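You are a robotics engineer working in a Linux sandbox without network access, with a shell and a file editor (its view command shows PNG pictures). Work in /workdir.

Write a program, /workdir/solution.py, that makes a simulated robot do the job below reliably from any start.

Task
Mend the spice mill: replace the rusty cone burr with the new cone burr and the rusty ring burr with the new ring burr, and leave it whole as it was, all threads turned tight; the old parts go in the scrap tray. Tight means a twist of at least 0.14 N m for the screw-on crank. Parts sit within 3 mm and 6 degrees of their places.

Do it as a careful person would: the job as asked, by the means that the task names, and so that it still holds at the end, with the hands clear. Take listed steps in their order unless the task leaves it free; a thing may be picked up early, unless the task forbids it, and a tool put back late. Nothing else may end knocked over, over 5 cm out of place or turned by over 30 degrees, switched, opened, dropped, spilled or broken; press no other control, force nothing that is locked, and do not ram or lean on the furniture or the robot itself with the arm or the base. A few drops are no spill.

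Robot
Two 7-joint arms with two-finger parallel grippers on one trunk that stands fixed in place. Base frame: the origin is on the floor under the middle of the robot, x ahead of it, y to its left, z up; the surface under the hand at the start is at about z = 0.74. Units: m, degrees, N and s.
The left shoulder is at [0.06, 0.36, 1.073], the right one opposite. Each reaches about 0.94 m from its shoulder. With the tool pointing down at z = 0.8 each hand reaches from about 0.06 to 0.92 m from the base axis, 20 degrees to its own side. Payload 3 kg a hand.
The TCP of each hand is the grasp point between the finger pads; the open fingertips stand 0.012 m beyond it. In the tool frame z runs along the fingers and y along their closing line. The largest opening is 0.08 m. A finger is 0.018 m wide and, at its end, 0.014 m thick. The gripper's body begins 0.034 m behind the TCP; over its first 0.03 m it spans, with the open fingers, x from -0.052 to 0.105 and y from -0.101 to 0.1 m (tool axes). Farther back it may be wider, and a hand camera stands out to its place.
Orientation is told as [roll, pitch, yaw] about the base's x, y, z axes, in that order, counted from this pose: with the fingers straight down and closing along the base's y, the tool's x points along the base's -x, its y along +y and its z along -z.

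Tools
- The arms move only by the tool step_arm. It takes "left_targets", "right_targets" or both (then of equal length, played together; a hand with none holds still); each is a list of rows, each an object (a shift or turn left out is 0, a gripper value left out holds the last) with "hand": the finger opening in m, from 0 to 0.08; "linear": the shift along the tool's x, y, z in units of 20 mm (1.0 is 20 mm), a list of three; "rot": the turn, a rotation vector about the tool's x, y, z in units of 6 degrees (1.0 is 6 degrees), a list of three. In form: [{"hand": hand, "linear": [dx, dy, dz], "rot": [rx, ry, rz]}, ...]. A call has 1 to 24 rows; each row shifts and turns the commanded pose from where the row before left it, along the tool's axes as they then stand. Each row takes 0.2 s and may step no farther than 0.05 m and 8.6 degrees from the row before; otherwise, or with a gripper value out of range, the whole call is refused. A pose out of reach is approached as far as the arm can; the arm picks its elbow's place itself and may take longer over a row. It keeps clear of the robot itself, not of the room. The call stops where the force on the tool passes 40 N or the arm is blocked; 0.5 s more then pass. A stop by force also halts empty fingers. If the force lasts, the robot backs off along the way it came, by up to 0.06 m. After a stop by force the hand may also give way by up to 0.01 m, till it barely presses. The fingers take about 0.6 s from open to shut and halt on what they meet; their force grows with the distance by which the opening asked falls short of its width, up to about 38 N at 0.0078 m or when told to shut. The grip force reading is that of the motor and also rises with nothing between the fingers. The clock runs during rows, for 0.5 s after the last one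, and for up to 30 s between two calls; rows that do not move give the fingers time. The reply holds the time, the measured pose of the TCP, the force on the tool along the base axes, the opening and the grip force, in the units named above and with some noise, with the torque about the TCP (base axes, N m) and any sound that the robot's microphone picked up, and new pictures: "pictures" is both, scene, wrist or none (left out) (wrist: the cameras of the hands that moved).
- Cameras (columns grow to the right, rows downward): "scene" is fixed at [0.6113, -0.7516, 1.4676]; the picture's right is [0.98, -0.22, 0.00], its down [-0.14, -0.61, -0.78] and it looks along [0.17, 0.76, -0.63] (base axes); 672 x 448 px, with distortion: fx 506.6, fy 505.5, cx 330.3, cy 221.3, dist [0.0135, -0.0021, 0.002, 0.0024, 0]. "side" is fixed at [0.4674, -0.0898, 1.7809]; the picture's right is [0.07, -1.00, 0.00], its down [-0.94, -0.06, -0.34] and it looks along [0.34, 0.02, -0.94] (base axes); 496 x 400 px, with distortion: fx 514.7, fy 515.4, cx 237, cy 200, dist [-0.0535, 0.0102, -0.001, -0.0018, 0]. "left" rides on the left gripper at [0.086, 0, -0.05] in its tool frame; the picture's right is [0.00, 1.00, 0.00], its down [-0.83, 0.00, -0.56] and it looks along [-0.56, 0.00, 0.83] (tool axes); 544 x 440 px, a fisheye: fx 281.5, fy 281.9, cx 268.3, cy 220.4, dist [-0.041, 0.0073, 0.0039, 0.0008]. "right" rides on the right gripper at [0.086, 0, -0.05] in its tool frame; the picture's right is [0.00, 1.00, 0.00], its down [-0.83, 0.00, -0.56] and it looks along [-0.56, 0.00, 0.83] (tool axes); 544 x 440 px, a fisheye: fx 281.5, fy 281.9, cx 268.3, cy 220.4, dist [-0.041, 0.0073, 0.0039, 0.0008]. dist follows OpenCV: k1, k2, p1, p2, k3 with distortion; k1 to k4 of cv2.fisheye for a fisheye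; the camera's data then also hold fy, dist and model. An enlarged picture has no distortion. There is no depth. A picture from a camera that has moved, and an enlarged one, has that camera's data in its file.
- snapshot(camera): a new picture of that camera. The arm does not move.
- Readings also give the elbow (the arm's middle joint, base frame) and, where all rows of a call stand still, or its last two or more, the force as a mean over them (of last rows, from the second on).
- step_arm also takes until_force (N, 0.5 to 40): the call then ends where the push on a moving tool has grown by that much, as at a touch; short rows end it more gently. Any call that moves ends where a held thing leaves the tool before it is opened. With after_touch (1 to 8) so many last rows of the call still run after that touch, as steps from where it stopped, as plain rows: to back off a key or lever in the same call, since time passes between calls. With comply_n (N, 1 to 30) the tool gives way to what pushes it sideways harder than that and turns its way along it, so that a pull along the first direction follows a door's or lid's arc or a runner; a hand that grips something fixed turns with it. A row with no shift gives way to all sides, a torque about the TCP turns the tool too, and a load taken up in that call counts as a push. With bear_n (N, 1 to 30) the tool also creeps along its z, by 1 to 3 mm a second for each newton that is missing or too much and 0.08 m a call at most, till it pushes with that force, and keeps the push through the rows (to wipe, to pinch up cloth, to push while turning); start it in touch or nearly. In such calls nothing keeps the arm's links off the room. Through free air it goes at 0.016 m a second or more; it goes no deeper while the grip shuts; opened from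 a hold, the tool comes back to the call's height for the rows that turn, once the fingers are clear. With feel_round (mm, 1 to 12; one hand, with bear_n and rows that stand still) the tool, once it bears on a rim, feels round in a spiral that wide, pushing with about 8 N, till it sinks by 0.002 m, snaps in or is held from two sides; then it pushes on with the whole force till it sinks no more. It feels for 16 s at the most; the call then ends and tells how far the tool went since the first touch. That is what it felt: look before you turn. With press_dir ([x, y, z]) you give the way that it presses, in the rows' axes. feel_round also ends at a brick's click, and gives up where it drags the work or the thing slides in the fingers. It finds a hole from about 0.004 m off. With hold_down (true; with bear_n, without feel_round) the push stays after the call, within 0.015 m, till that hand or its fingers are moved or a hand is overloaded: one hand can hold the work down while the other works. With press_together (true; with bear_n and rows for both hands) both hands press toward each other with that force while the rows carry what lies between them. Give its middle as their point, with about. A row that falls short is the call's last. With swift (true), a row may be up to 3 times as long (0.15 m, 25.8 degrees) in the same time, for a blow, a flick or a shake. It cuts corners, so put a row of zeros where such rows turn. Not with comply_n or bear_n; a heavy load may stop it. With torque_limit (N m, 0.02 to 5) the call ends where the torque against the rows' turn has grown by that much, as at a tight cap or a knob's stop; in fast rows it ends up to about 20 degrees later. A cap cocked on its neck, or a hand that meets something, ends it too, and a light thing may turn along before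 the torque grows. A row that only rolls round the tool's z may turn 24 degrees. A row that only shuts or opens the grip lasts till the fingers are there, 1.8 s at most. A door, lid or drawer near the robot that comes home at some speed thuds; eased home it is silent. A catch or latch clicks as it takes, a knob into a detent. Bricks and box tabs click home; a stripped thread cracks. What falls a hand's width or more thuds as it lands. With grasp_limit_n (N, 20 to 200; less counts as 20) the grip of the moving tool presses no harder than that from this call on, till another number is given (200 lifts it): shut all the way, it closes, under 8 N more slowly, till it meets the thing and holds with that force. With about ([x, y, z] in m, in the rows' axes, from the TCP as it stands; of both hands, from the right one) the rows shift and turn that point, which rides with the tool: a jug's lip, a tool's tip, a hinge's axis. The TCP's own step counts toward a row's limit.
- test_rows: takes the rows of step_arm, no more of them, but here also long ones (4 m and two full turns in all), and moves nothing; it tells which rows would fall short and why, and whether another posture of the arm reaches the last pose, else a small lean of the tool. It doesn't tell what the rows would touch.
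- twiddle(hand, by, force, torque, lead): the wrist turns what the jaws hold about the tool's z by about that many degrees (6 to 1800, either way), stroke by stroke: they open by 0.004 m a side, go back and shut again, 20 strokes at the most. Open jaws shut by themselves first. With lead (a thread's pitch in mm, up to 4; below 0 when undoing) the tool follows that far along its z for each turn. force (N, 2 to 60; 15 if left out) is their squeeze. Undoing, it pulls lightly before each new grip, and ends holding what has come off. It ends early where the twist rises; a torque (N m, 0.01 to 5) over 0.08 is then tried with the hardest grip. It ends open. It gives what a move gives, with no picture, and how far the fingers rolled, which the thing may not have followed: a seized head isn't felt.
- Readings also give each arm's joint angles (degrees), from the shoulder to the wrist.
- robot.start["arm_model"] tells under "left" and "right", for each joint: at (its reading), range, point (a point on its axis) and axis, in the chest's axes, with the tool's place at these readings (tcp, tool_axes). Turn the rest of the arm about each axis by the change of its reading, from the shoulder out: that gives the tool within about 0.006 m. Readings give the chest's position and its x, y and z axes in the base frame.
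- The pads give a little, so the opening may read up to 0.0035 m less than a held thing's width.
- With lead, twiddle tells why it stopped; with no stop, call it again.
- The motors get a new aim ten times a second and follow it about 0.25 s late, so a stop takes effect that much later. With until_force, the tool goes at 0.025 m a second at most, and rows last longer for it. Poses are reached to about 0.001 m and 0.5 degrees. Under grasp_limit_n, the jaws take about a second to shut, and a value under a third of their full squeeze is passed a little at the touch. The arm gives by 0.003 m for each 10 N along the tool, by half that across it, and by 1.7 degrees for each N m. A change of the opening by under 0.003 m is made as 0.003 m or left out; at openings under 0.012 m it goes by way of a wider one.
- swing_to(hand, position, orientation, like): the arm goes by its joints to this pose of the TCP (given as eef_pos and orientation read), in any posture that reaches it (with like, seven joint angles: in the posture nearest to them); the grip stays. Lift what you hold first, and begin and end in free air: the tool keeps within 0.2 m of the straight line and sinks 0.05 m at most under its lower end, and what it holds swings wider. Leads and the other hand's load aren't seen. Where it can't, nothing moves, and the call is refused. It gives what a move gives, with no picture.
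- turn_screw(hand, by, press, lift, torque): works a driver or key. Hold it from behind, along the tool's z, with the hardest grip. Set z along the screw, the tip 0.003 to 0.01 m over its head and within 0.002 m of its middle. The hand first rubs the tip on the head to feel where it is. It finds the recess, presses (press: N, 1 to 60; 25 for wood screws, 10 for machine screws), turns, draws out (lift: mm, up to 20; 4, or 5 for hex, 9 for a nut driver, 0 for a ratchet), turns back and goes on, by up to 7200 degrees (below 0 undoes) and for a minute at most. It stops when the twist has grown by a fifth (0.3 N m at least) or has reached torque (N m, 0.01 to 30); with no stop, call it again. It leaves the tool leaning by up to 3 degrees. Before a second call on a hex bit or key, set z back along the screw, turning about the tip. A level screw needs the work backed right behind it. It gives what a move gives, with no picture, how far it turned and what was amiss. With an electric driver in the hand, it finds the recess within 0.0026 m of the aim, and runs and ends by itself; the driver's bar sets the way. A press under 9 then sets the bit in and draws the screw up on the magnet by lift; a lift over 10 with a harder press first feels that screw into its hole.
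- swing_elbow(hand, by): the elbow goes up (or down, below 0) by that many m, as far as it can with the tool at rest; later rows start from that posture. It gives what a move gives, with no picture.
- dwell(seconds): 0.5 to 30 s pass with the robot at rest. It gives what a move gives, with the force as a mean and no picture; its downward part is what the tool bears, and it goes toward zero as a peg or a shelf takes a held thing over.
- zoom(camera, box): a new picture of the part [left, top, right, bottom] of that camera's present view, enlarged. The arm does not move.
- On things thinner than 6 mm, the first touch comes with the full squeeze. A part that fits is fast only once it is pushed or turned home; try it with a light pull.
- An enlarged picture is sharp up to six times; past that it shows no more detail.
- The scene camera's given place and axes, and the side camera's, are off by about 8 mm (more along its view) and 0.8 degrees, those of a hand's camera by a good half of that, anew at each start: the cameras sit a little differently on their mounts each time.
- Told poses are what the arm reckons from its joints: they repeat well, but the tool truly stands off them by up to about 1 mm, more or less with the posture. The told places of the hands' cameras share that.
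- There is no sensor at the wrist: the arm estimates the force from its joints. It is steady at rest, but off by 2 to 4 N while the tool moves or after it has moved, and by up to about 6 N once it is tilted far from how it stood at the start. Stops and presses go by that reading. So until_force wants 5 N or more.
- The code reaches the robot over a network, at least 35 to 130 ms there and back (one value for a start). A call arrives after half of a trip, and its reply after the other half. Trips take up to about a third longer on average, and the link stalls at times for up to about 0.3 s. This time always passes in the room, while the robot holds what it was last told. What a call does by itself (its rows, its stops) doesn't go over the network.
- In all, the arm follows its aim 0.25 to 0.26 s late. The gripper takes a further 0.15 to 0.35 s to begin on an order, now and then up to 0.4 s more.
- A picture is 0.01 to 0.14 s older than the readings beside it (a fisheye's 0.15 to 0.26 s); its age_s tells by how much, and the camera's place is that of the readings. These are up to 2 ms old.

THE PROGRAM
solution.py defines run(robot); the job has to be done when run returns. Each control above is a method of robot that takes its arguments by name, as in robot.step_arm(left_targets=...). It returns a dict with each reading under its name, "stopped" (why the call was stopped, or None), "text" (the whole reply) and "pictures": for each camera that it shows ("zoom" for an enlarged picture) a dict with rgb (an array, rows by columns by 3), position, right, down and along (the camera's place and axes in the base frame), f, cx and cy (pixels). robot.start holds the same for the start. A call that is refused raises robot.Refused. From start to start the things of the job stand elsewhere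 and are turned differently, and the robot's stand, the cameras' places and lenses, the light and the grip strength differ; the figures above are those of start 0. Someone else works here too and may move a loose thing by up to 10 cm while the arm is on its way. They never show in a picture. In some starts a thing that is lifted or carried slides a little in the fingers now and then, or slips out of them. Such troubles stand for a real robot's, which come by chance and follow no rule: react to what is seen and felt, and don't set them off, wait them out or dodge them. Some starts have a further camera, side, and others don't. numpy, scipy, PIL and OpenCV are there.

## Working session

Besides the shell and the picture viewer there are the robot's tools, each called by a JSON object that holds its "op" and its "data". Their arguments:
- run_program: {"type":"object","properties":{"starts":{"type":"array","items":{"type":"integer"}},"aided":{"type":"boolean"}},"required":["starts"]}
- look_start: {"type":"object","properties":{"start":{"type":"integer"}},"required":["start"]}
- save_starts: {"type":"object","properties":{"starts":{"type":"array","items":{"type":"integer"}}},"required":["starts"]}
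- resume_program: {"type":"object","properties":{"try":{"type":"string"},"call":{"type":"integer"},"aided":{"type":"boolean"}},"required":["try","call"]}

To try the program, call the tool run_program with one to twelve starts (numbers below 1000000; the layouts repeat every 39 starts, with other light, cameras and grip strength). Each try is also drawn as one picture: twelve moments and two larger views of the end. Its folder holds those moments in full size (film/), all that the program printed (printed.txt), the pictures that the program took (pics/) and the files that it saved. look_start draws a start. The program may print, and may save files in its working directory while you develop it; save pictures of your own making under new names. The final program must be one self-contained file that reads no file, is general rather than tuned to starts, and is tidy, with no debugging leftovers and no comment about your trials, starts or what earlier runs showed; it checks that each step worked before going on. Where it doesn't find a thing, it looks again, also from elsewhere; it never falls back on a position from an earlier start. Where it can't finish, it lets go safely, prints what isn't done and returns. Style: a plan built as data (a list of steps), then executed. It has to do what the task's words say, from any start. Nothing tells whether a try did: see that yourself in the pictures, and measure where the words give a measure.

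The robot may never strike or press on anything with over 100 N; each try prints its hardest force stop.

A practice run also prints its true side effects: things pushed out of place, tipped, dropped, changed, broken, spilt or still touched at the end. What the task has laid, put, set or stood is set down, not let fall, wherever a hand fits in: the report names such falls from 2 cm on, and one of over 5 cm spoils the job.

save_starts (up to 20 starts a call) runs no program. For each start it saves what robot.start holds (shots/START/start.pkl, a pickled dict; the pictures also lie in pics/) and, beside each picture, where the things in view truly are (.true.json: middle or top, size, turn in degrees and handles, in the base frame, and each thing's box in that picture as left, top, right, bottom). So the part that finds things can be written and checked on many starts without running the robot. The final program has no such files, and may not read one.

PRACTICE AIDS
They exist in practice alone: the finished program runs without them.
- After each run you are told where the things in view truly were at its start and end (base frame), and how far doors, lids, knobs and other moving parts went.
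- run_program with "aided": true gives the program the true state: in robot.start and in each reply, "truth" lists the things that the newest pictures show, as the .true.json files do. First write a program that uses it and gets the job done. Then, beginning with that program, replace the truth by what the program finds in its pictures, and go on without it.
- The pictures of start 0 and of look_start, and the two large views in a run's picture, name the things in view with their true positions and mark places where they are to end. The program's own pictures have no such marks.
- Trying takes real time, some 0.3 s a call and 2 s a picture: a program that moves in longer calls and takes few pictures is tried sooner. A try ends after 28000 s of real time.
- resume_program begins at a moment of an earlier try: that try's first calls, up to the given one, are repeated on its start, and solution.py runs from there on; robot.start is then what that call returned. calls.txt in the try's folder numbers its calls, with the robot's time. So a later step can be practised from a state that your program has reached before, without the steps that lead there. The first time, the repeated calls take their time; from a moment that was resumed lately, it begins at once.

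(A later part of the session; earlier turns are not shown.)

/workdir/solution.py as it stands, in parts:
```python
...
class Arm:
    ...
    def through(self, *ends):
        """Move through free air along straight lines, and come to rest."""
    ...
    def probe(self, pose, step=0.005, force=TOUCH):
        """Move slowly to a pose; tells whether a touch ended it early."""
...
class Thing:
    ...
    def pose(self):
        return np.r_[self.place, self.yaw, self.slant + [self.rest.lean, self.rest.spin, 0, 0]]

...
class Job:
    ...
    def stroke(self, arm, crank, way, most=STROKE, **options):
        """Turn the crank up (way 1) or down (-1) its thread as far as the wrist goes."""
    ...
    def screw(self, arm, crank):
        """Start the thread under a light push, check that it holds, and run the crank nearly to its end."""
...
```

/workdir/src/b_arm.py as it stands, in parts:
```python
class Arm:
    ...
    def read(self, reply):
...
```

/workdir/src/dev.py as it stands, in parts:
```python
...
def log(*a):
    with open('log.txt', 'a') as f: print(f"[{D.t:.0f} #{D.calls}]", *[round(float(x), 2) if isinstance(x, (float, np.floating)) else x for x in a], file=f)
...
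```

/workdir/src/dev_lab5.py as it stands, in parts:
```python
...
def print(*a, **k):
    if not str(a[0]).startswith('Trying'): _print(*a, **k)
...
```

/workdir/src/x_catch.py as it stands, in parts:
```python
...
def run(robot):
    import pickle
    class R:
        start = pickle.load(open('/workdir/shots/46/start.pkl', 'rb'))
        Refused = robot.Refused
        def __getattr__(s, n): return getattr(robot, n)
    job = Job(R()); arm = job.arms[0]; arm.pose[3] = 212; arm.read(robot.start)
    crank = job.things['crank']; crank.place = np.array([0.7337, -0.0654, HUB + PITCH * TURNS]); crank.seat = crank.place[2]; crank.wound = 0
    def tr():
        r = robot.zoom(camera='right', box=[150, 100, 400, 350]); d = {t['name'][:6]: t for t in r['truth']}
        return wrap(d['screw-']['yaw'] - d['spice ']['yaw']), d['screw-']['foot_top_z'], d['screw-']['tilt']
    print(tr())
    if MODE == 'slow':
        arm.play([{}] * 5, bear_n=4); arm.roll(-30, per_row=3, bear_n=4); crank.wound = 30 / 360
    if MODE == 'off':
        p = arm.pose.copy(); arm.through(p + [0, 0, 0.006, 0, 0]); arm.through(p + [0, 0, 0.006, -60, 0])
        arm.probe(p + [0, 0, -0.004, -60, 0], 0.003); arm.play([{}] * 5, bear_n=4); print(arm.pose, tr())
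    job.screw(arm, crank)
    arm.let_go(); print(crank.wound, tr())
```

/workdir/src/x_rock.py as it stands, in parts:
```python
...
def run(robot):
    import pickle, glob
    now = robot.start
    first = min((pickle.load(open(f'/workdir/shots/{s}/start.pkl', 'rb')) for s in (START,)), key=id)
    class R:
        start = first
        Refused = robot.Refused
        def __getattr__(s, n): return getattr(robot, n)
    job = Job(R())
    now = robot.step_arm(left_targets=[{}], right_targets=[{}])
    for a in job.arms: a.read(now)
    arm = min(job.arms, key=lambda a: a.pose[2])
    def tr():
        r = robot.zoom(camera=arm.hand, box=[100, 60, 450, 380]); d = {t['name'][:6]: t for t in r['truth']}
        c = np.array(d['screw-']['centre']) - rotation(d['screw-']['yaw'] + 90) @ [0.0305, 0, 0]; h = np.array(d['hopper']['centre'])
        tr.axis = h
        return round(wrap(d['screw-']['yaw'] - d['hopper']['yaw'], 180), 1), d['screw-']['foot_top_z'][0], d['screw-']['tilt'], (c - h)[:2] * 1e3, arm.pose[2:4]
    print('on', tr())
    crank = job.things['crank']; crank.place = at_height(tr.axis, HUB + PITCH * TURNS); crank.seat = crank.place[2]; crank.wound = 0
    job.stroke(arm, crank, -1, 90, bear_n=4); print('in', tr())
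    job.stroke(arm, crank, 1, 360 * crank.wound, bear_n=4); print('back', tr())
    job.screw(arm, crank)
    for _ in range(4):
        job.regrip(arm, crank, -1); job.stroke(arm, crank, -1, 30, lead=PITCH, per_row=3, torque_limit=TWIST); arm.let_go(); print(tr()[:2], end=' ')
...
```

```bash
cd /workdir && for d in runs/*_start46; do echo "== $d"; grep -m1 "^MODE" $d/solution.py; head -c 600 $d/printed.txt; echo; done; cat runs/060_start30/log.txt | cut -c1-160 | head -30; sed -n 60,160p src/d_things.py
```

```text
== runs/030_start46
Trying again: the left arm was stopped: stopped in row 4 (left hand): the held thing left the tool; the commanded pose is now the measured one.
The mill is mended.

== runs/031_start46
[-0.1, 0.0, -150.9] [-0.25, 0.09, 0.12] 36.7 {'spice ': -133.0, 'hopper': -133.0, 'screw-': -46.0}
169.3 -0.07 [-0.5, 2.6, -1.6] 0.0269 None {'spice ': -133.0, 'hopper': -133.0, 'screw-': -86.0}
164.2 -0.02 [0.2, 2.6, -2.1] 0.0269 None {'spice ': -133.0, 'hopper': -133.0, 'screw-': -91.0}
159.3 -0.05 [0.8, 0.9, -1.6] 0.0269 None {'spice ': -133.0, 'hopper': -133.0, 'screw-': -96.0}
154.4 -0.08 [0.5, 1.9, -1.1] 0.0269 None {'spice ': -133.0, 'hopper': -133.0, 'screw-': -101.0}
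149.0 -0.05 [-0.3, 2.2, -1.2] 0.0269 None {'spice ': -133.0, 'hopper': -133.0, 'screw-': -106.0}
144.1 -0.04 [0.9, 0.0,
== runs/035_start46
MODE='slow'
start [0.7334, -0.0652, 0.925] -147.8 [-1.0, 0.8, -1.8] (0.0, [0.904, 0.942], 0)
bear [0.7334, -0.0652, 0.9249] -147.8 [-4.7, -1.2, 2.7] (0.0, [0.904, 0.942], 0)
slow [0.733, -0.0649, 0.9248] -177.6 [-5.0, 0.4, 1.7] (-30.0, [0.904, 0.942], 0)
first [0.7344, -0.0657, 0.9241] -57.7 [-0.5, -1.2, 2.4] (90.0, [0.903, 0.941], 0)
end [0.7336, -0.0651, 0.9156] -57.8 [-0.1, 1.6, -2.5] (-52.0, [0.9, 0.938], 0)

== runs/037_start46
MODE = 'slow'
(0.0, [0.904, 0.942], 0)
6.029722222222222 (-16.0, [0.896, 0.934], 0)

== runs/038_start46
MODE = 'off'
(0.0, [0.904, 0.942], 0)
[  0.733  -0.064   0.922 152.1     0.   ] (-60.0, [0.904, 0.942], 0)
6.064166666666667 (-62.0, [0.896, 0.934], 0)

[0 #0] stroke 0.25 [   0.765   -0.085    0.922 -257.7      0.   ]
[0 #0] stroke -0.0 [   0.766   -0.084    0.922 -167.3      0.1  ]
[0 #0] stroke 0.67 [   0.765   -0.084    0.921 -407.9      0.1  ]
[0 #0] stroke 1.34 [   0.766   -0.085    0.92  -408.1      0.   ]
[0 #0] pull True 0.1
[0 #0] stroke 2.0 [   0.766   -0.085    0.919 -408.4      0.1  ]
[0 #0] stroke 2.67 [   0.766   -0.085    0.918 -408.9     -0.1  ]
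[0 #0] stroke 3.34 [   0.766   -0.085    0.917 -408.8     -0.1  ]
[0 #0] stroke 4.0 [   0.765   -0.085    0.917 -409.6     -0.1  ]
[0 #0] stroke 4.67 [   0.766   -0.085    0.915 -410.3     -0.2  ]
[0 #0] stroke 5.34 [   0.766   -0.085    0.915 -410.6     -0.1  ]
[0 #0] stroke 5.9 [   0.766   -0.085    0.914 -372.4     -0.1  ]
[0 #0] stroke 5.98 [   0.764   -0.084    0.914 -192.4      0.2  ]
[0 #0] stroke 6.05 [   0.764   -0.084    0.914 -185.2     -0.1  ]
[0 #0] stroke 6.05 [   0.764   -0.085    0.914 -155.7      0.3  ]
[0 #0] stroke 6.05 [   0.764   -0.085    0.914 -157.4      0.2  ]

    def promise(self, grasps):
        """For each hand pose: one, or less if the like has been tried in vain."""
        return 0.2 ** sum(np.abs(wrap(grasps[:, 3:] - tried)).max(1) < 20 for tried in self.tried)

    def righted(self, grip, tilt):
        """The tilt of the hand that puts it down, if it was taken at the given one."""
        return np.clip(tilt - grip.righting * self.pose()[4], -28, self.steepest)

    def blocks(self):
        """Blocks (middle, yaw, half sizes, corner radius, top) that cover it."""
        if self.name == "mill":
            return [(self.place, self.yaw, 0.066, 0.008, TABLE + 0.05), (self.place, self.yaw, 0.06, 0.003, PLATE),
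                    (self.place, 0, 0, 0.005, SHAFT)]
        if self.name == "tray":
            walls = (((0.078, 0), (0, 0.058)), ((0, 0.058), (0.078, 0)))
            return [(self.place + side * rotation(self.yaw) @ [*middle, 0], self.yaw, half, 0.002, TABLE + 0.018)
                    for middle, half in walls for side in (-1, 1)]
        if self.fallen():
            return [(self.middle(), 0, 0, self.size(), self.middle()[2] + self.size())]
        if self.name == "crank":
            middle = self.place + rotation(self.yaw) @ [KNOB / 2, 0, 0]
            return [(middle, self.yaw, (KNOB / 2, 0), 0.014, self.place[2] + self.height)]
        return [(self.place, 0, 0, self.radius, self.place[2] + self.height)]


def lying_grips(hold, opening, middle, turns=ANY_TURN):
    """Grips that stand a lying part up, and others that only bring it into the open."""
    square = [turn for turn in turns if turn % 90 == 0]
    return [Grip(hold, opening, [0], [-22], 1, 1), Grip(hold, opening, [180], [48], -1, 0.9),
            Grip(middle, 0.066, square, ANY_TILT, 0, 0.15), Grip(middle, 0.066, turns, ANY_TILT, 0, 0.02)]


def tight_grips(*ways):
    """Grips for corners, with the fingers hardly wider than the part; a way is (height, width, turn)."""
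    return [Grip(height, width + 0.009, [turn, turn + 180], ANY_TILT, 0, 0.1) for height, width, turn in ways]


def upended(rise, outline, hold, opening, turns=ANY_TURN, lean=-180):
    """The rest of a part on its head, from which it is first laid on its side."""
    grips = [Grip(hold, opening, turns, [-27], 1, 1), Grip(hold, opening, [0, 180], ANY_TILT, 0, 0.15),
             Grip(hold, opening, ANY_TURN, ANY_TILT, 0, 0.02)]
    return Rest(rise, lean, 0, outline, grips)


def make_things():
    """period: turn after which it looks the same (0 if round); seat: height of the foot on the mill;
    entry: how far above that the part meets the mill; hold, opening, turns, tilt: the grip that mounts it;
    steepest: the tilt that still keeps the palm off the table when the part is set down."""
    burr = dict(seat=PLATE, period=0, tilt=LEAN, steepest=50, turns=ANY_TURN)
    rounds = [circle(0.0188, 0.0238), circle(0.0218, 0.024), circle(0.023, 0.0228, (0.7, 1)),
              circle(0.0158, 0, (-1, 0.3)), circle(0.023, 0.001, (1, 0))]
    body = np.vstack([turned([0.023, 0.023], [0.0005, 0.0235]), rounds[0], circle(0.0158, 0, (0, -1))])
    by_faces = Grip(0.012, 0.036, [90, 270], [0], 0, 0.1, lift=0.019)   # at its top, or a finger goes into the bore
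    grips = [*lying_grips(0.02, 0.07, 0.012, [0, 180, -20, 20, 160, 200]), *tight_grips((0.012, 0.046, 0)), by_faces]
    ring = dict(burr, rounds=rounds, core=circle(0.021, 0.02), radius=0.023, height=0.024, entry=0.02, hold=0.022,
                width=0.0455, opening=0.07,
                fallen=[upended(0.024, body, 0.002, 0.06), Rest(0.023, -90, 0, body, grips)])

    rounds = [circle(0.0086, 0.042, (0.2, 1)), circle(0.0046, 0.042), circle(0.0146, 0.0002, (1, 0.2))]
    body = np.vstack([turned([0.0148, 0.0086, 0.0086], [0, 0.023, 0.042]), rounds[1], circle(0.0046, 0, (0, -1))])
    by_foot = Grip(-0.001, 0.037, [0, 180], [0], 0, 0.03)   # for when its neck is in a corner
    grips = [*lying_grips(0.034, 0.045, 0.021), *tight_grips((0.034, 0.02, 0), (0.021, 0.044, 90)), by_foot]
    cone = dict(burr, rounds=rounds, core=circle(0.0066, 0.038), radius=0.0145, height=0.042, entry=0.08, hold=0.037,
                width=0.0164, opening=0.045,
                fallen=[Rest(0.0142, -98.5, 0, body, grips), upended(0.042, body, 0.004, 0.05)])

    rounds = [circle(0.0134, 0.022), circle(0.0038, 0.022), circle(0.014, 0.0005, (1, 0))]
    details = [circle(0.0105, 0.034, x=KNOB),
               *(line([0.015, y, 0.0025], [0.052, y, 0.0025]) for y in (-0.0067, 0.0067))]
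    body = np.vstack([turned([0.0137, 0.0137], [0, 0.022]),
                      turned([0.0035, 0.0112, 0.0112, 0.007], [0.0045, 0.021, 0.031, 0.037], x=KNOB),
                      *(line([0.014, y, z], [KNOB, y, z], [0, y, 0], [0, 0, z - 0.002])
                        for y in (-0.0055, 0.0055) for z in (0, 0.0045))])
    crank = dict(rounds=rounds, details=details, radius=0.078, height=0.038, period=360, seat=HUB, entry=0.005,
                 hold=0.018, width=0.0272, opening=0.044, tilt=0, steepest=50, turns=[75, 105, 255, 285], wound=TURNS,
                 fallen=[*(Rest(0.014, -90, spin, body, lying_grips(0.018, 0.046, 0.012)) for spin in (-90, 90)),
                         upended(0.0245, body, 0.006, 0.046, [0], -167)])

    details = [line([0.012 * x, y, 0.0565], [0.046 * x, y, 0.0565]) for x in (-1, 1) for y in (-0.006, 0.006)]
    body = np.vstack([turned([0.0285, 0.0285, 0.0505], [0, 0.018, 0.054]), circle(0.0473, RIM_HEIGHT),
                      circle(0.0255, 0, (0, -1))])
    grips = [Grip(0.055, 0.044, [180], [tilt], -1, worth) for tilt, worth in ((62, 1), (50, 0.5))]
    hung = [Grip(0.055, 0.044, [180], [35], -1, 1), Grip(0.055, 0.044, [0], [-35], 1, 0.7),
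            Grip(0.055, 0.044, [180], [20], -1, 0.5)]
    rounds = [RIM, circle(0.011, 0.062), circle(0.0046, 0.062)]
    hopper = dict(rounds=rounds, details=details, radius=0.051, height=0.062, period=180, seat=PLATE + 0.006,
                  entry=0.03, hold=0.055, width=0.0217, opening=0.038, tilt=0, steepest=65, turns=[0, 180],
                  other_turns=[0, 180, -20, 20, 160, 200], hangs=[Rest(0, -35, 0, body, hung, play=27)],
                  fallen=[Rest(0.0258, -67, 0, body, [*grips, Grip(0.009, 0.078, [0, -20, 20], [35, 48], 0, 0.1)]),
                          upended(0.062, body, 0.005, 0.078)])
    things = [
        Thing("mill", "table", [rectangle(0.062, 0.062, 0.0855), rectangle(0.068, 0.068, 0.004, 1, -0.15)],
              radius=0.075, height=0.15, period=90),
        Thing("tray", "table", [rectangle(0.08, 0.06, 0.025)], radius=0.09, height=0.025, period=180),
        Thing("crank", "mill", **crank), Thing("hopper", "mill", **hopper),
        Thing("rusty ring", "mill", **ring), Thing("rusty cone", "mill", **cone),
        Thing("new ring", "table", **ring), Thing("new cone", "table", **cone),
    ]
    return {thing.name: thing for thing in things}
```

```bash
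cd /workdir && grep -h "tighten\|feel\|touch" runs/04[0-4]*/log.txt 2>/dev/null | head -5; for d in runs/04[0-4]_*; do [ -f $d/log.txt ] || continue; python3 - $d <<'E'
import sys,re
L=open(sys.argv[1]+'/log.txt').read().splitlines()
t=[i for i,l in enumerate(L) if 'tighten' in l]
if t:
    j=max(i for i,l in enumerate(L[:t[0]]) if ' touch' in l)
    print(sys.argv[1][5:], '|', ' '.join(re.sub(r'\s+',' ',l.split('] ',1)[1])[:70] for l in L[j:j+2] if 'touch' in l or 'feel' in l), '|', L[t[-1]].split('] ',1)[1][:60])
E
done
```

```text
[224 #153] touch True 1.8
[268 #182] touch True -0.56
[316 #213] touch True 0.33
[370 #245] touch True -0.81
[422 #278] touch True -0.51
041_start42 | touch True 1.6 | tighten -0.14 -1.2
041_start53 | touch True 3.53 | tighten -0.43 -17.99
041_start80 | touch True 1.95 | tighten 0.02 -2.27
041_start82 | touch True 1.47 | tighten 0.15 -1.78
041_start85 | touch True 1.52 | tighten 0.52 -2.68
041_start88 | touch True 1.24 | tighten -0.57 -1.3
041_start91 | touch True 1.53 | tighten -0.61 -3.41
041_start94 | touch True 1.51 | tighten 0.05 -1.38
042_start79 | touch True 1.66 | tighten 0.3 -3.06
042_start81 | touch True 1.31 | tighten -0.12 -1.81
042_start83 | touch True 1.38 | tighten 0.15 -2.58
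042_start84 | touch True 1.75 | tighten -0.48 -3.57
042_start86 | touch True 2.3 feel 1.9 [-0.233 -0.037] | tighten -0.53 -2.71
042_start87 | touch True 1.52 | tighten -0.47 -3.4
042_start89 | touch True 4.45 | tighten -0.18 -15.88
042_start92 | touch True 1.27 | tighten -0.23 -1.35
042_start93 | touch True 1.5 | tighten -0.22 -2.61
042_start96 | touch True 1.7 | tighten 0.32 -1.34
044_start117 | touch True 1.22 | tighten 0.2 -1.33
044_start118 | touch True 1.62 | tighten -0.12 -1.79
044_start119 | touch True 1.05 | tighten -0.02 -2.11
044_start120 | touch True 1.22 | tighten 0.1 -1.52
044_start78 | touch True 1.53 | tighten -0.63 -1.81
044_start84 | touch True 1.45 | tighten 0.28 -1.69
044_start89 | touch True 1.72 | tighten -0.45 -1.87
044_start90 | touch True 1.15 | tighten -0.25 -1.76
044_start93 | touch True 1.73 | tighten -0.48 -2.07
044_start95 | touch True 3.57 feel 2.27 [ 0.93 -1.738] | tighten -0.04 0.24
044_start96 | touch True 2.59 | tighten 0.21 -1.31
044_start97 | touch True 1.61 | tighten -0.52 -1.12
```

```bash
cd /workdir && python3 - <<'E'
s=open('src/x_rock.py').read()
a=s.index("    job.stroke(arm, crank, -1, 90"); b=s.index("    job.screw(")
s=s[:a]+"""    p = arm.pose.copy()
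    arm.through(p + [0, 0, 0.004, 0, 0]); print('up', tr())
    print(arm.probe(p - [0, 0, 0.005, 0, 0], 0.003), 'down', tr())
"""+s[b:]
s=s.replace("range(4):","range(4):").replace("'rock'","'again'")
open('src/x_again.py','w').write(s)
E
./mk x_again.py; tail -9 solution.py
```

```text
1482 ../solution.py
    print('on', tr())
    crank = job.things['crank']; crank.place = at_height(tr.axis, HUB + PITCH * TURNS); crank.seat = crank.place[2]; crank.wound = 0
    p = arm.pose.copy()
    arm.through(p + [0, 0, 0.004, 0, 0]); print('up', tr())
    print(arm.probe(p - [0, 0, 0.005, 0, 0], 0.003), 'down', tr())
    job.screw(arm, crank)
    for _ in range(4):
        job.regrip(arm, crank, -1); job.stroke(arm, crank, -1, 30, lead=PITCH, per_row=3, torque_limit=TWIST); arm.let_go(); print(tr()[:2], end=' ')
START = 30
```

{"op": "resume_program", "data": {"try": "058_start30", "call": 374, "aided": true}}

```text
start 30: the program ran to its end; ended at 693 s after 91 calls; force stops 0; side effects: none; picture: runs/061_start30/film.png
truly, at the start (base frame, m): spice mill middle [0.763, -0.082, 0.824], turned -153.0 degrees; new cone burr middle [0.592, -0.18, 0.761], turned 157.0 degrees; new ring burr middle [0.738, -0.248, 0.752], turned 116.0 degrees; hopper middle [0.765, -0.085, 0.865], turned -153.0 degrees; screw-on crank middle [0.779, -0.112, 0.915], turned -153.0 degrees; rusty cone burr middle [0.765, -0.085, 0.849], turned -153.0 degrees; rusty ring burr middle [0.765, -0.085, 0.84], turned -153.0 degrees; scrap top [0.725, 0.17, 0.744], turned -90.0 degrees
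truly, at the end (base frame, m): spice mill middle [0.763, -0.082, 0.824], turned -153.0 degrees; new cone burr middle [0.765, -0.085, 0.849], turned 167.0 degrees; new ring burr middle [0.764, -0.086, 0.84], turned 117.0 degrees; hopper middle [0.764, -0.085, 0.865], turned -153.0 degrees; screw-on crank middle [0.771, -0.115, 0.915], turned -169.0 degrees; rusty cone burr middle [0.677, 0.143, 0.765], turned -27.0 degrees; rusty ring burr middle [0.725, 0.188, 0.756], turned -143.0 degrees; scrap top [0.725, 0.17, 0.744], turned -90.0 degrees; scrap tray middle [0.725, 0.17, 0.752], turned -90.0 degrees; leaflet middle [1.092, -0.171, 0.873], turned -94.0 degrees
on (0.0, 0.904, 0, array([1.153, 0.176]), array([   0.922, -167.4  ]))
up (0.0, 0.908, 0, array([1.153, 0.176]), array([   0.926, -167.4  ]))
True down (0.0, 0.904, 0, array([1.153, 0.176]), array([   0.922, -167.4  ]))
(5.0, 0.897) (-16.0, 0.896) (-16.0, 0.896) (-16.0, 0.896)
```

```bash
cd /workdir && python3 - <<'E'
s=open('src/x_again.py').read()
s=s.replace("    arm.through(p + [0, 0, 0.004, 0, 0]); print('up', tr())","    p[0] -= 0.0008; arm.through(p + [0, 0, 0.003, 0, 0]); print('up', tr(), arm.pose * 1e3)")
s=s.replace("print('on', tr())","print('on', tr(), arm.pose * 1e3)")
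open('src/x_again2.py','w').write(s)
E
./mk x_again2.py
```

```text
1482 ../solution.py
```

{"op": "resume_program", "data": {"try": "058_start30", "call": 374, "aided": true}}

```text
start 30: the program ran to its end; ended at 694 s after 92 calls; force stops 0; side effects: none; picture: runs/062_start30/film.png
truly, at the start (base frame, m): spice mill middle [0.763, -0.082, 0.824], turned -153.0 degrees; new cone burr middle [0.592, -0.18, 0.761], turned 157.0 degrees; new ring burr middle [0.738, -0.248, 0.752], turned 116.0 degrees; hopper middle [0.765, -0.085, 0.865], turned -153.0 degrees; screw-on crank middle [0.779, -0.112, 0.915], turned -153.0 degrees; rusty cone burr middle [0.765, -0.085, 0.849], turned -153.0 degrees; rusty ring burr middle [0.765, -0.085, 0.84], turned -153.0 degrees; scrap top [0.725, 0.17, 0.744], turned -90.0 degrees
truly, at the end (base frame, m): spice mill middle [0.763, -0.082, 0.824], turned -153.0 degrees; new cone burr middle [0.765, -0.085, 0.849], turned 167.0 degrees; new ring burr middle [0.764, -0.086, 0.84], turned 117.0 degrees; hopper middle [0.764, -0.085, 0.865], turned -153.0 degrees; screw-on crank middle [0.771, -0.115, 0.915], turned -169.0 degrees; rusty cone burr middle [0.677, 0.143, 0.765], turned -27.0 degrees; rusty ring burr middle [0.725, 0.188, 0.756], turned -143.0 degrees; scrap top [0.725, 0.17, 0.744], turned -90.0 degrees; scrap tray middle [0.725, 0.17, 0.752], turned -90.0 degrees; leaflet middle [1.092, -0.171, 0.873], turned -94.0 degrees
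on (0.0, 0.904, 0, array([1.153, 0.176]), array([   0.922, -167.4  ])) [    765.69      -84.402     922.2   -167400.       -200.   ]
up (0.0, 0.907, 0, array([1.153, 0.176]), array([   0.925, -167.4  ])) [    765.39      -84.402     925.    -167400.       -200.   ]
True down (0.0, 0.904, 0, array([0.153, 0.176]), array([   0.922, -167.5  ]))
(5.0, 0.897) (-16.0, 0.896) (-16.0, 0.896) (-16.0, 0.896)
```

```bash
cd /workdir && python3 - <<'E'
s=open('src/x_again.py').read()
s=s.replace("[0, 0, 0.004, 0, 0]","[0, 0, 0.010, 0, 0]")
open('src/x_again3.py','w').write(s)
E
./mk x_again3.py
```

```text
1482 ../solution.py
```

{"op": "resume_program", "data": {"try": "058_start30", "call": 374, "aided": true}}

```text
start 30: the program ran to its end; ended at 705 s after 100 calls; force stops 0; side effects: none; picture: runs/063_start30/film.png
truly, at the start (base frame, m): spice mill middle [0.763, -0.082, 0.824], turned -153.0 degrees; new cone burr middle [0.592, -0.18, 0.761], turned 157.0 degrees; new ring burr middle [0.738, -0.248, 0.752], turned 116.0 degrees; hopper middle [0.765, -0.085, 0.865], turned -153.0 degrees; screw-on crank middle [0.779, -0.112, 0.915], turned -153.0 degrees; rusty cone burr middle [0.765, -0.085, 0.849], turned -153.0 degrees; rusty ring burr middle [0.765, -0.085, 0.84], turned -153.0 degrees; scrap top [0.725, 0.17, 0.744], turned -90.0 degrees
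truly, at the end (base frame, m): spice mill middle [0.763, -0.082, 0.824], turned -153.0 degrees; new cone burr middle [0.765, -0.085, 0.849], turned 167.0 degrees; new ring burr middle [0.764, -0.086, 0.84], turned 117.0 degrees; hopper middle [0.764, -0.085, 0.865], turned -153.0 degrees; screw-on crank middle [0.778, -0.112, 0.915], turned -154.0 degrees; rusty cone burr middle [0.677, 0.143, 0.765], turned -27.0 degrees; rusty ring burr middle [0.725, 0.188, 0.756], turned -143.0 degrees; scrap top [0.725, 0.17, 0.744], turned -90.0 degrees; scrap tray middle [0.725, 0.17, 0.752], turned -90.0 degrees; leaflet middle [1.092, -0.171, 0.873], turned -94.0 degrees
on (0.0, 0.904, 0, array([1.153, 0.176]), array([   0.922, -167.4  ]))
up (0.0, 0.914, 0, array([1.153, 0.176]), array([   0.932, -167.4  ]))
True down (1.0, 0.904, 0, array([ 0.681, -0.07 ]), array([   0.922, -167.4  ]))
(6.0, 0.897) (-1.0, 0.896) (-1.0, 0.896) (-1.0, 0.896)
```

```bash
cd /workdir && cat src/g_plan.py && sed -n 60,175p src/f_eyes.py
```

```text
# what a hand goes somewhere for: the part, how wide the fingers stand, and how far it has to roll there
Errand = namedtuple("Errand", "part opening roll", defaults=(None, 0.08, 0))


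class Planner:
    """Chooses arms, hand poses and parking places."""

    def __init__(self, robot, arms, things, table):
        self.robot, self.arms, self.things, self.table = robot, arms, things, table

    def clearance(self, arm, joints, errand):
        """Least gap between the arm and the things, leaving out those that it is working on."""
        place, tool, joint_points, joint_axes = arm.chain(joints)
        part, balls = errand.part, hand_balls(errand.opening)
        forearm = [joint_points[:, 4] * (1 - back) + joint_points[:, 3] * back + side * joint_axes[:, 5]
                   for back in (0, 0.3) for side in (-0.06, 0.06)]
        points = np.hstack([place[:, None] + balls[:, :3] @ tool.swapaxes(1, 2), np.stack(forearm, 1)])
        radii = np.r_[balls[:, 3], [0.065] * len(forearm)]
        gap = np.where(points[..., 2] - radii < TABLE, -1, self.table.gap(points) - radii)
        for thing in self.things.values():
            if thing is not part and thing.place is not None and thing.where != "hand":
                gaps = np.min([block_gap(points, *block) for block in thing.blocks()], 0) - radii
                if part and "mill" in (thing.name, thing.where):
                    gaps[apart(place, thing.place) < 0.01] = 1
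                gap = np.minimum(gap, gaps * (2.5 if thing.name == "tray" else 1))
        for other in self.arms:
            if other is not arm:
                away = apart(points, other.home) - 0.12
                gap = np.minimum(gap, np.maximum(away, other.home[2] - 0.02 - points[..., 2]) - radii)
        return gap.min(1)

    def route(self, start, targets, roll=0):
        """Corners of the way up, across and down to each target, with a roll there."""
        start = np.broadcast_to(start, targets.shape)
        return [start, *(at_height(pose, np.maximum(pose[..., 2], TRAVEL)) for pose in (start, targets)),
                targets, targets + [0, 0, 0, roll, 0]]

    def rate(self, arm, targets, errand, from_home=False):
        """Each target with its yaw wound the better way round, and a score that is positive if it can be reached."""
        start, joints = (arm.home, arm.home_joints) if from_home else (arm.pose, arm.joints)
        near = wrap(targets[:, 3] - start[3])
        both = np.vstack([targets, targets])
        both[:, 3] = start[3] + np.r_[near, near - 360 * np.sign(near)]
        joints, score = np.tile(joints, (len(both), 1)), np.ones(len(both))
        corners, margin = self.route(start, both, errand.roll), errand.part.margin if errand.part else MARGIN
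        for leg in range(1, len(corners)):
            for poses in between(corners[leg - 1], corners[leg], 0.04, 15):
                joints, spare = arm.follow(joints, poses)
                score = np.minimum(score, (spare - 3) / (25 if leg > 2 else 1))
                if leg > 2:
                    score = np.minimum(score, (self.clearance(arm, joints, errand) - margin) / 0.03)
        score *= 1 - np.abs(both[:, 3] - start[3]) / 3600
        better = score.reshape(2, -1).argmax(0) * len(targets) + np.arange(len(targets))
        return both[better], score[better]

    def choose(self, arm, targets, merits, errand=Errand()):
        """The best target that the robot, too, says it can reach, if need be by way of home; or None."""
        for other in self.arms:
            if other is not arm:
                other.go_home()
        enough = 0.6 * np.minimum(self.rate(arm, targets, errand, from_home=True)[1], merits).max()
        for least in (max(enough, 0), 0):
            wound, scores = self.rate(arm, targets, errand)
            scores = np.minimum(scores, merits)
            for _ in range(6):
                if scores.max() <= least:
                    break
                target = wound[scores.argmax()]
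                corners = self.route(arm.pose, target)
                poses = [*np.linspace(corners[1], corners[2], 18), target]
                reply = self.robot.test_rows(**{f"{arm.hand}_targets": arm.rows(poses)})
                if not any("fall short" in key for key in reply):
                    return target
                scores[(np.abs(wound - target) < [0.05, 0.05, 1, 25, 90]).all(1)] = 0
            arm.go_home()
        return None

    def free_spots(self, arm, part, count=12):
        """Bare places for a part, well away from the table's edges and everything else, yet near at hand.

        A part that is only passing through goes where either arm can take it on."""
        spots = grid(np.arange(0.38, 0.7, 0.035), np.arange(-0.56, 0.43, 0.035), [TABLE])
        room = self.table.lookup(self.table.to_taken, spots) + 0.05
        for thing in self.things.values():
            if thing.place is not None and not (thing is part and part.fallen()):
                room = np.minimum(room, np.min([block_gap(spots, *block) for block in thing.blocks()], 0))
        room -= part.radius
        merit = np.minimum(room, 0.12) - 0.15 * apart(spots, (part if part.fallen() else self.things["mill"]).place)
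        merit += np.minimum(spots[:, 0] - 0.48, 0) - 0.1 * sum(apart(spots, spot) < 0.08 for spot in part.cramped)
        merit += 0.3 * np.minimum(self.table.lookup(self.table.to_edge, spots), 0.25)
        for taker in [arm] if part.goal == "table" else self.arms:
            merit += np.minimum(0.64 - apart(spots, taker.shoulder), 0)
        return spots[[index for index in np.argsort(-merit) if room[index] > 0.03][:count]]

    def tray_spots(self, part):
        tray = self.things["tray"]
        shifts = grid([-1, 0, 1], [-1, 0, 1], [0]) * [0.063 - part.radius, 0.041 - part.radius, 0]
        spots = at_height(tray.place + shifts @ rotation(tray.yaw).T, TRAY_FLOOR)
        for other in self.things.values():
            if other.where == "tray" and other is not part:
                away = apart(spots, other.middle())
                spots = spots[away > max(part.radius + other.size() + 0.007, 0.85 * other.astray * away.max(initial=0))]
        return spots

    def places(self, arm, part, goal, tilt, turns):
        """Hand poses that put a part, held at one of the turns, down at a goal; their merits; the errand."""
        mill = self.things["mill"]
        if goal == "mill":
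            spots = [at_height(mill.place, part.seat)]
            yaws = mill.yaw + part.built + np.asarray(turns) if part.period else part.turns
        else:
            spots = self.tray_spots(part) if goal == "tray" else self.free_spots(arm, part)
            yaws = np.arange(0, 360, 20 if tilt else 60)
        if not len(spots):
            raise Trouble(f"there is no room for the {part.name}")
        targets = np.array([[*spot + part.hold * UP, yaw, tilt] for spot in spots for yaw in yaws])
        merits = np.linspace(0.9, 0.7 if goal == "table" else 0.9, len(targets)) + 0.1 * (goal != "table")
        if part.fallen():
            merits *= (2 + np.cos(np.radians(targets[:, 3] - turns[0]))) / 3    # its top towards the robot
        roll = -150 if (part.name, goal) == ("crank", "mill") else 0
        return targets, merits, Errand(part, 0.066 if part.fallen() else part.opening, roll)

    def astride(self, grasps, opening):
        """For each hand pose, whether a wall of the tray would come between the fingers."""
        tray = self.things["tray"]
        points = grasps[:, :3] + np.multiply.outer([-1, 0, 1], tool_axes(grasps)[..., 1]) * (opening / 2 + 0.005)
        inside = (np.abs((points - tray.place) @ rotation(tray.yaw)) < [0.079, 0.059, 0.04]).all(-1)
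        return inside.any(0) & ~inside.all(0)

    def transfer(self, part):
        """Arm, grip, hand pose and next stop for a part: its goal if one arm can do it well, else the table."""
        grips = part.rest.grips[:1] if part.where == "mill" else part.rest.grips
        direct = [] if part.fallen() else grips[:1] if part.goal == "mill" else grips
        ways = [(grip, "table") for grip in grips]
        ways += [(grip._replace(worth=4 * grip.worth), part.goal) for grip in direct]
        options = []
        for arm in self.arms:
            at_work = np.linalg.norm(arm.pose[:3] - arm.home[:3]) > 0.05
            for grip, stop in ways:
                grasps = part.grasps(grip)
                scores, merits = self.rate(arm, grasps, Errand(part, grip.opening), from_home=True)[1], 1.0
                if scores.max() > 0:
                    tilt = part.righted(grip, grasps[0, 4])
                    targets, merits, errand = self.places(arm, part, stop, tilt, grip.turns)
                    merits = np.minimum(merits, self.rate(arm, targets, errand, from_home=True)[1])
                    merits = merits if part.period and stop == "mill" else merits.max()
                    merits = merits * part.promise(grasps) * ~self.astride(grasps, grip.opening)
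                value = np.minimum(scores, merits).max() * grip.worth * (1.1 if at_work else 1)
                options.append((value, arm, grip, merits, stop))
        for value, arm, grip, merits, stop in sorted(options, key=lambda option: -option[0]):
            grasp = self.choose(arm, part.grasps(grip), merits, Errand(part, grip.opening)) if value > 0 else None
            if grasp is not None:
                return arm, grip, grasp, stop
        raise Blocked(f"no arm can take the {part.name}")

    def viewpoint(self, arm, point, turn, tilt, height, aside=0.0):
        """A hand pose that shows a point from a height, drawn towards the shoulder as far as need be; or None."""
        outward = (point - arm.shoulder)[:2]
        yaw = np.degrees(np.arctan2(outward[1], outward[0])) - arm.side * turn
        pose = np.array([*point + rotation(yaw) @ [0.05 * tilt / LEAN, aside, 0], yaw, tilt])
        poses = at_height(pose, height) - np.outer(np.arange(7) * 0.025, [*outward / np.linalg.norm(outward), 0, 0, 0])
        poses = poses[[arm.shows(pose, point) for pose in poses]]
        return self.choose(arm, poses, np.linspace(0.4, 0.2, len(poses))) if len(poses) else None
        log("red", part.name, redness)
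        return redness < 0.2 if part.name.startswith("rusty") else redness > 0.33

    def in_tray(self, thing, pose):
        tray = self.things["tray"]
        middle = pose[:3] + attitude(pose) @ UP * thing.height / 2
        return thing.astray and (np.abs((middle - tray.place) @ rotation(tray.yaw)) < [0.069, 0.049, 0.032]).all()

    def note(self, thing, pose):
        thing.place, thing.yaw, thing.seen = pose[:3], pose[3], True
        thing.slant = pose[4:] - [thing.rest.lean, thing.rest.spin, 0, 0]
        if thing is self.mill:
            thing.place = at_height(thing.place, TABLE)
            for part in self.mounted():
                part.place = at_height(thing.place, part.seat if part.place is None else part.place[2])

    def sight(self, arm, thing):
        """Measure a thing where it is expected; gives how far off it is."""
        before = thing.middle()
        view = arm.look(thing.point(0.6 * thing.height), thing.size() + 0.015)
        if thing.slant.any():
            pose, share = self.fit_propped(view, thing, thing.rest, thing.pose(), doubt=4)
        else:
            pose, share = self.fit(view, thing, thing.rest, thing.place, 0.015 if thing.loose else 0.1, 30)
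        log("sight", thing.name, share, (pose - thing.pose()) * [1e3, 1e3, 1e3, 1, 1, 1, 1, 1], *truth(thing, pose))
        if share < SEEN:
            (self.mill if thing.where == "mill" else thing).seen = thing.seen = False
            raise Trouble(f"the {thing.name} is not where it was")
        self.note(thing, pose)
        return np.linalg.norm(thing.middle() - before)

    def spots(self, arm, thing):
        """Where in the camera's view a thing may be: place, reach, what it would be on, and how it might rest."""
        others = [other for other in self.things.values()
                  if other is not thing and other.seen and other.place is not None]
        reach = max(thing.size(), 0.04) if thing.astray else 0.04
        spots = [(place, reach, "table", thing.rests if thing.astray else thing.rests[:1])
                 for place in self.table.suspects(arm.snapshot(), thing, others)]
        if thing.astray:
            covered = self.things["hopper"] in self.mounted() and thing.name == "crank"
            raised_spots = [(at_height(self.mill.place, thing.seat), 0.003, "mill", thing.rests[:1]),
                            (at_height(self.mill.place, thing.seat + 0.024), 0.018, "table", thing.hangs),
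                            (at_height(self.mill.place, SPOKES if covered else PLATE), 0.07, "table", thing.rests),
                            (at_height(self.things["tray"].place, TRAY_FLOOR), 0.07, "table", thing.rests)]
            spots[1:1] = [spot for spot in raised_spots if spot[3] and apart(spot[0], thing.place) < 0.2]
            spots.append((at_height(thing.place, TABLE), reach, "table", thing.rests))
        return [spot for spot in spots if arm.shows(arm.pose, spot[0], 0.12)]

    def search(self, arm, thing):
        """Likenesses of a thing in what the camera shows, with less trust in places that have misled before."""
        found = []
        for place, reach, where, rests in self.spots(arm, thing):
            view = arm.look(place + thing.height / 2 * UP, thing.size() + reach)
            for rest in rests:
                pose, share = self.fit(view, thing, rest, place + rest.rise * UP, reach)
                if share > 0.35: log("find", thing.name, where, place, share, pose, *truth(thing, pose))
                in_tray = self.in_tray(thing, pose)
                if share > (FAINT if in_tray else FOUND) and not (thing.loose and self.mistaken(view, thing, pose)):
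                    trust = share - 0.15 * sum(apart(pose, doubt) < 0.02 for doubt in thing.doubts)
                    found.append(Likeness(trust, "tray" if in_tray else where, rest, pose))
            if any(likeness.trust > SURE for likeness in found):
                break
        return found

    def in_hand(self, arm, part):
        """Measure how a part sits in the hand."""
        heading = rotation(arm.pose[3])
        moves = np.eye(8)
        moves[:3, :3] = heading.T
        moves[4, :3] = -np.radians(part.hold) * heading[:, 0]
        pose = np.array([*arm.pose[:3] + arm.axes @ part.offset, arm.pose[3], 0, 0, 0, 0])
        view = arm.look(pose[:3] + 0.7 * part.hold * UP, part.rounds[:, 0].max() + 0.018)
        pose, share = view.fit(part.rounds, pose, [0.008, 0.001, 0.01, 0, 16], 0.002, moves, doubt=12)
        log("inhand", part.name, share, (pose[:3] - arm.pose[:3] + part.hold * UP) @ heading * 1e3, pose[4], "w", arm.width, *truth(part, pose))
        if share < SEEN or abs(pose[4]) > 8:
            return False
        part.offset = arm.axes.T @ (pose[:3] - arm.pose[:3])
        return True

    def rim(self, arm):
        """A picture of the hopper's rim and the rim's middle in the camera's axes; or None."""
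        hopper = self.things["hopper"]
        view = arm.look(hopper.point(RIM_HEIGHT), 0.075)
        pose, share = view.fit(RIM, hopper.pose(), [0.027, 0.027, 0.021], 0.003)
        place, axes = view.frame()
        log("rim", share, (pose - hopper.pose())[:3] * 1e3)
        return (view, (pose[:3] + RIM_HEIGHT * UP - place) @ axes) if share > FOUND else None

    def calibrate(self, arm, sightings):
        """Find how the camera sits on its mount from its pictures of the rim."""
        def misses(unknown):
            arm.mount = unknown[:6]
            rim = np.r_[unknown[6:], self.things["hopper"].seat + RIM_HEIGHT]
            seen = [(rim - view.frame()[0]) @ view.frame()[1] - local for view, local in sightings]
            return np.r_[np.concatenate(seen) / 0.0006, unknown[:3] / 0.008, np.degrees(unknown[3:6]) / 0.5]

        if len(sightings) < 2:
            raise Trouble("the hopper's rim does not show")
        best = least_squares(misses, np.r_[np.zeros(6), self.mill.place[:2]], x_scale=1e-3)
        self.note(self.mill, np.r_[best.x[6:], self.mill.pose()[2:]])
        log("calibrate", arm.hand, len(sightings), best.x[:3] * 1e3, np.abs(misses(best.x)[:-6]).max() * 0.6)
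        if np.abs(misses(best.x)[:-6]).max() > 3:
            raise Trouble("the pictures of the rim disagree")
```

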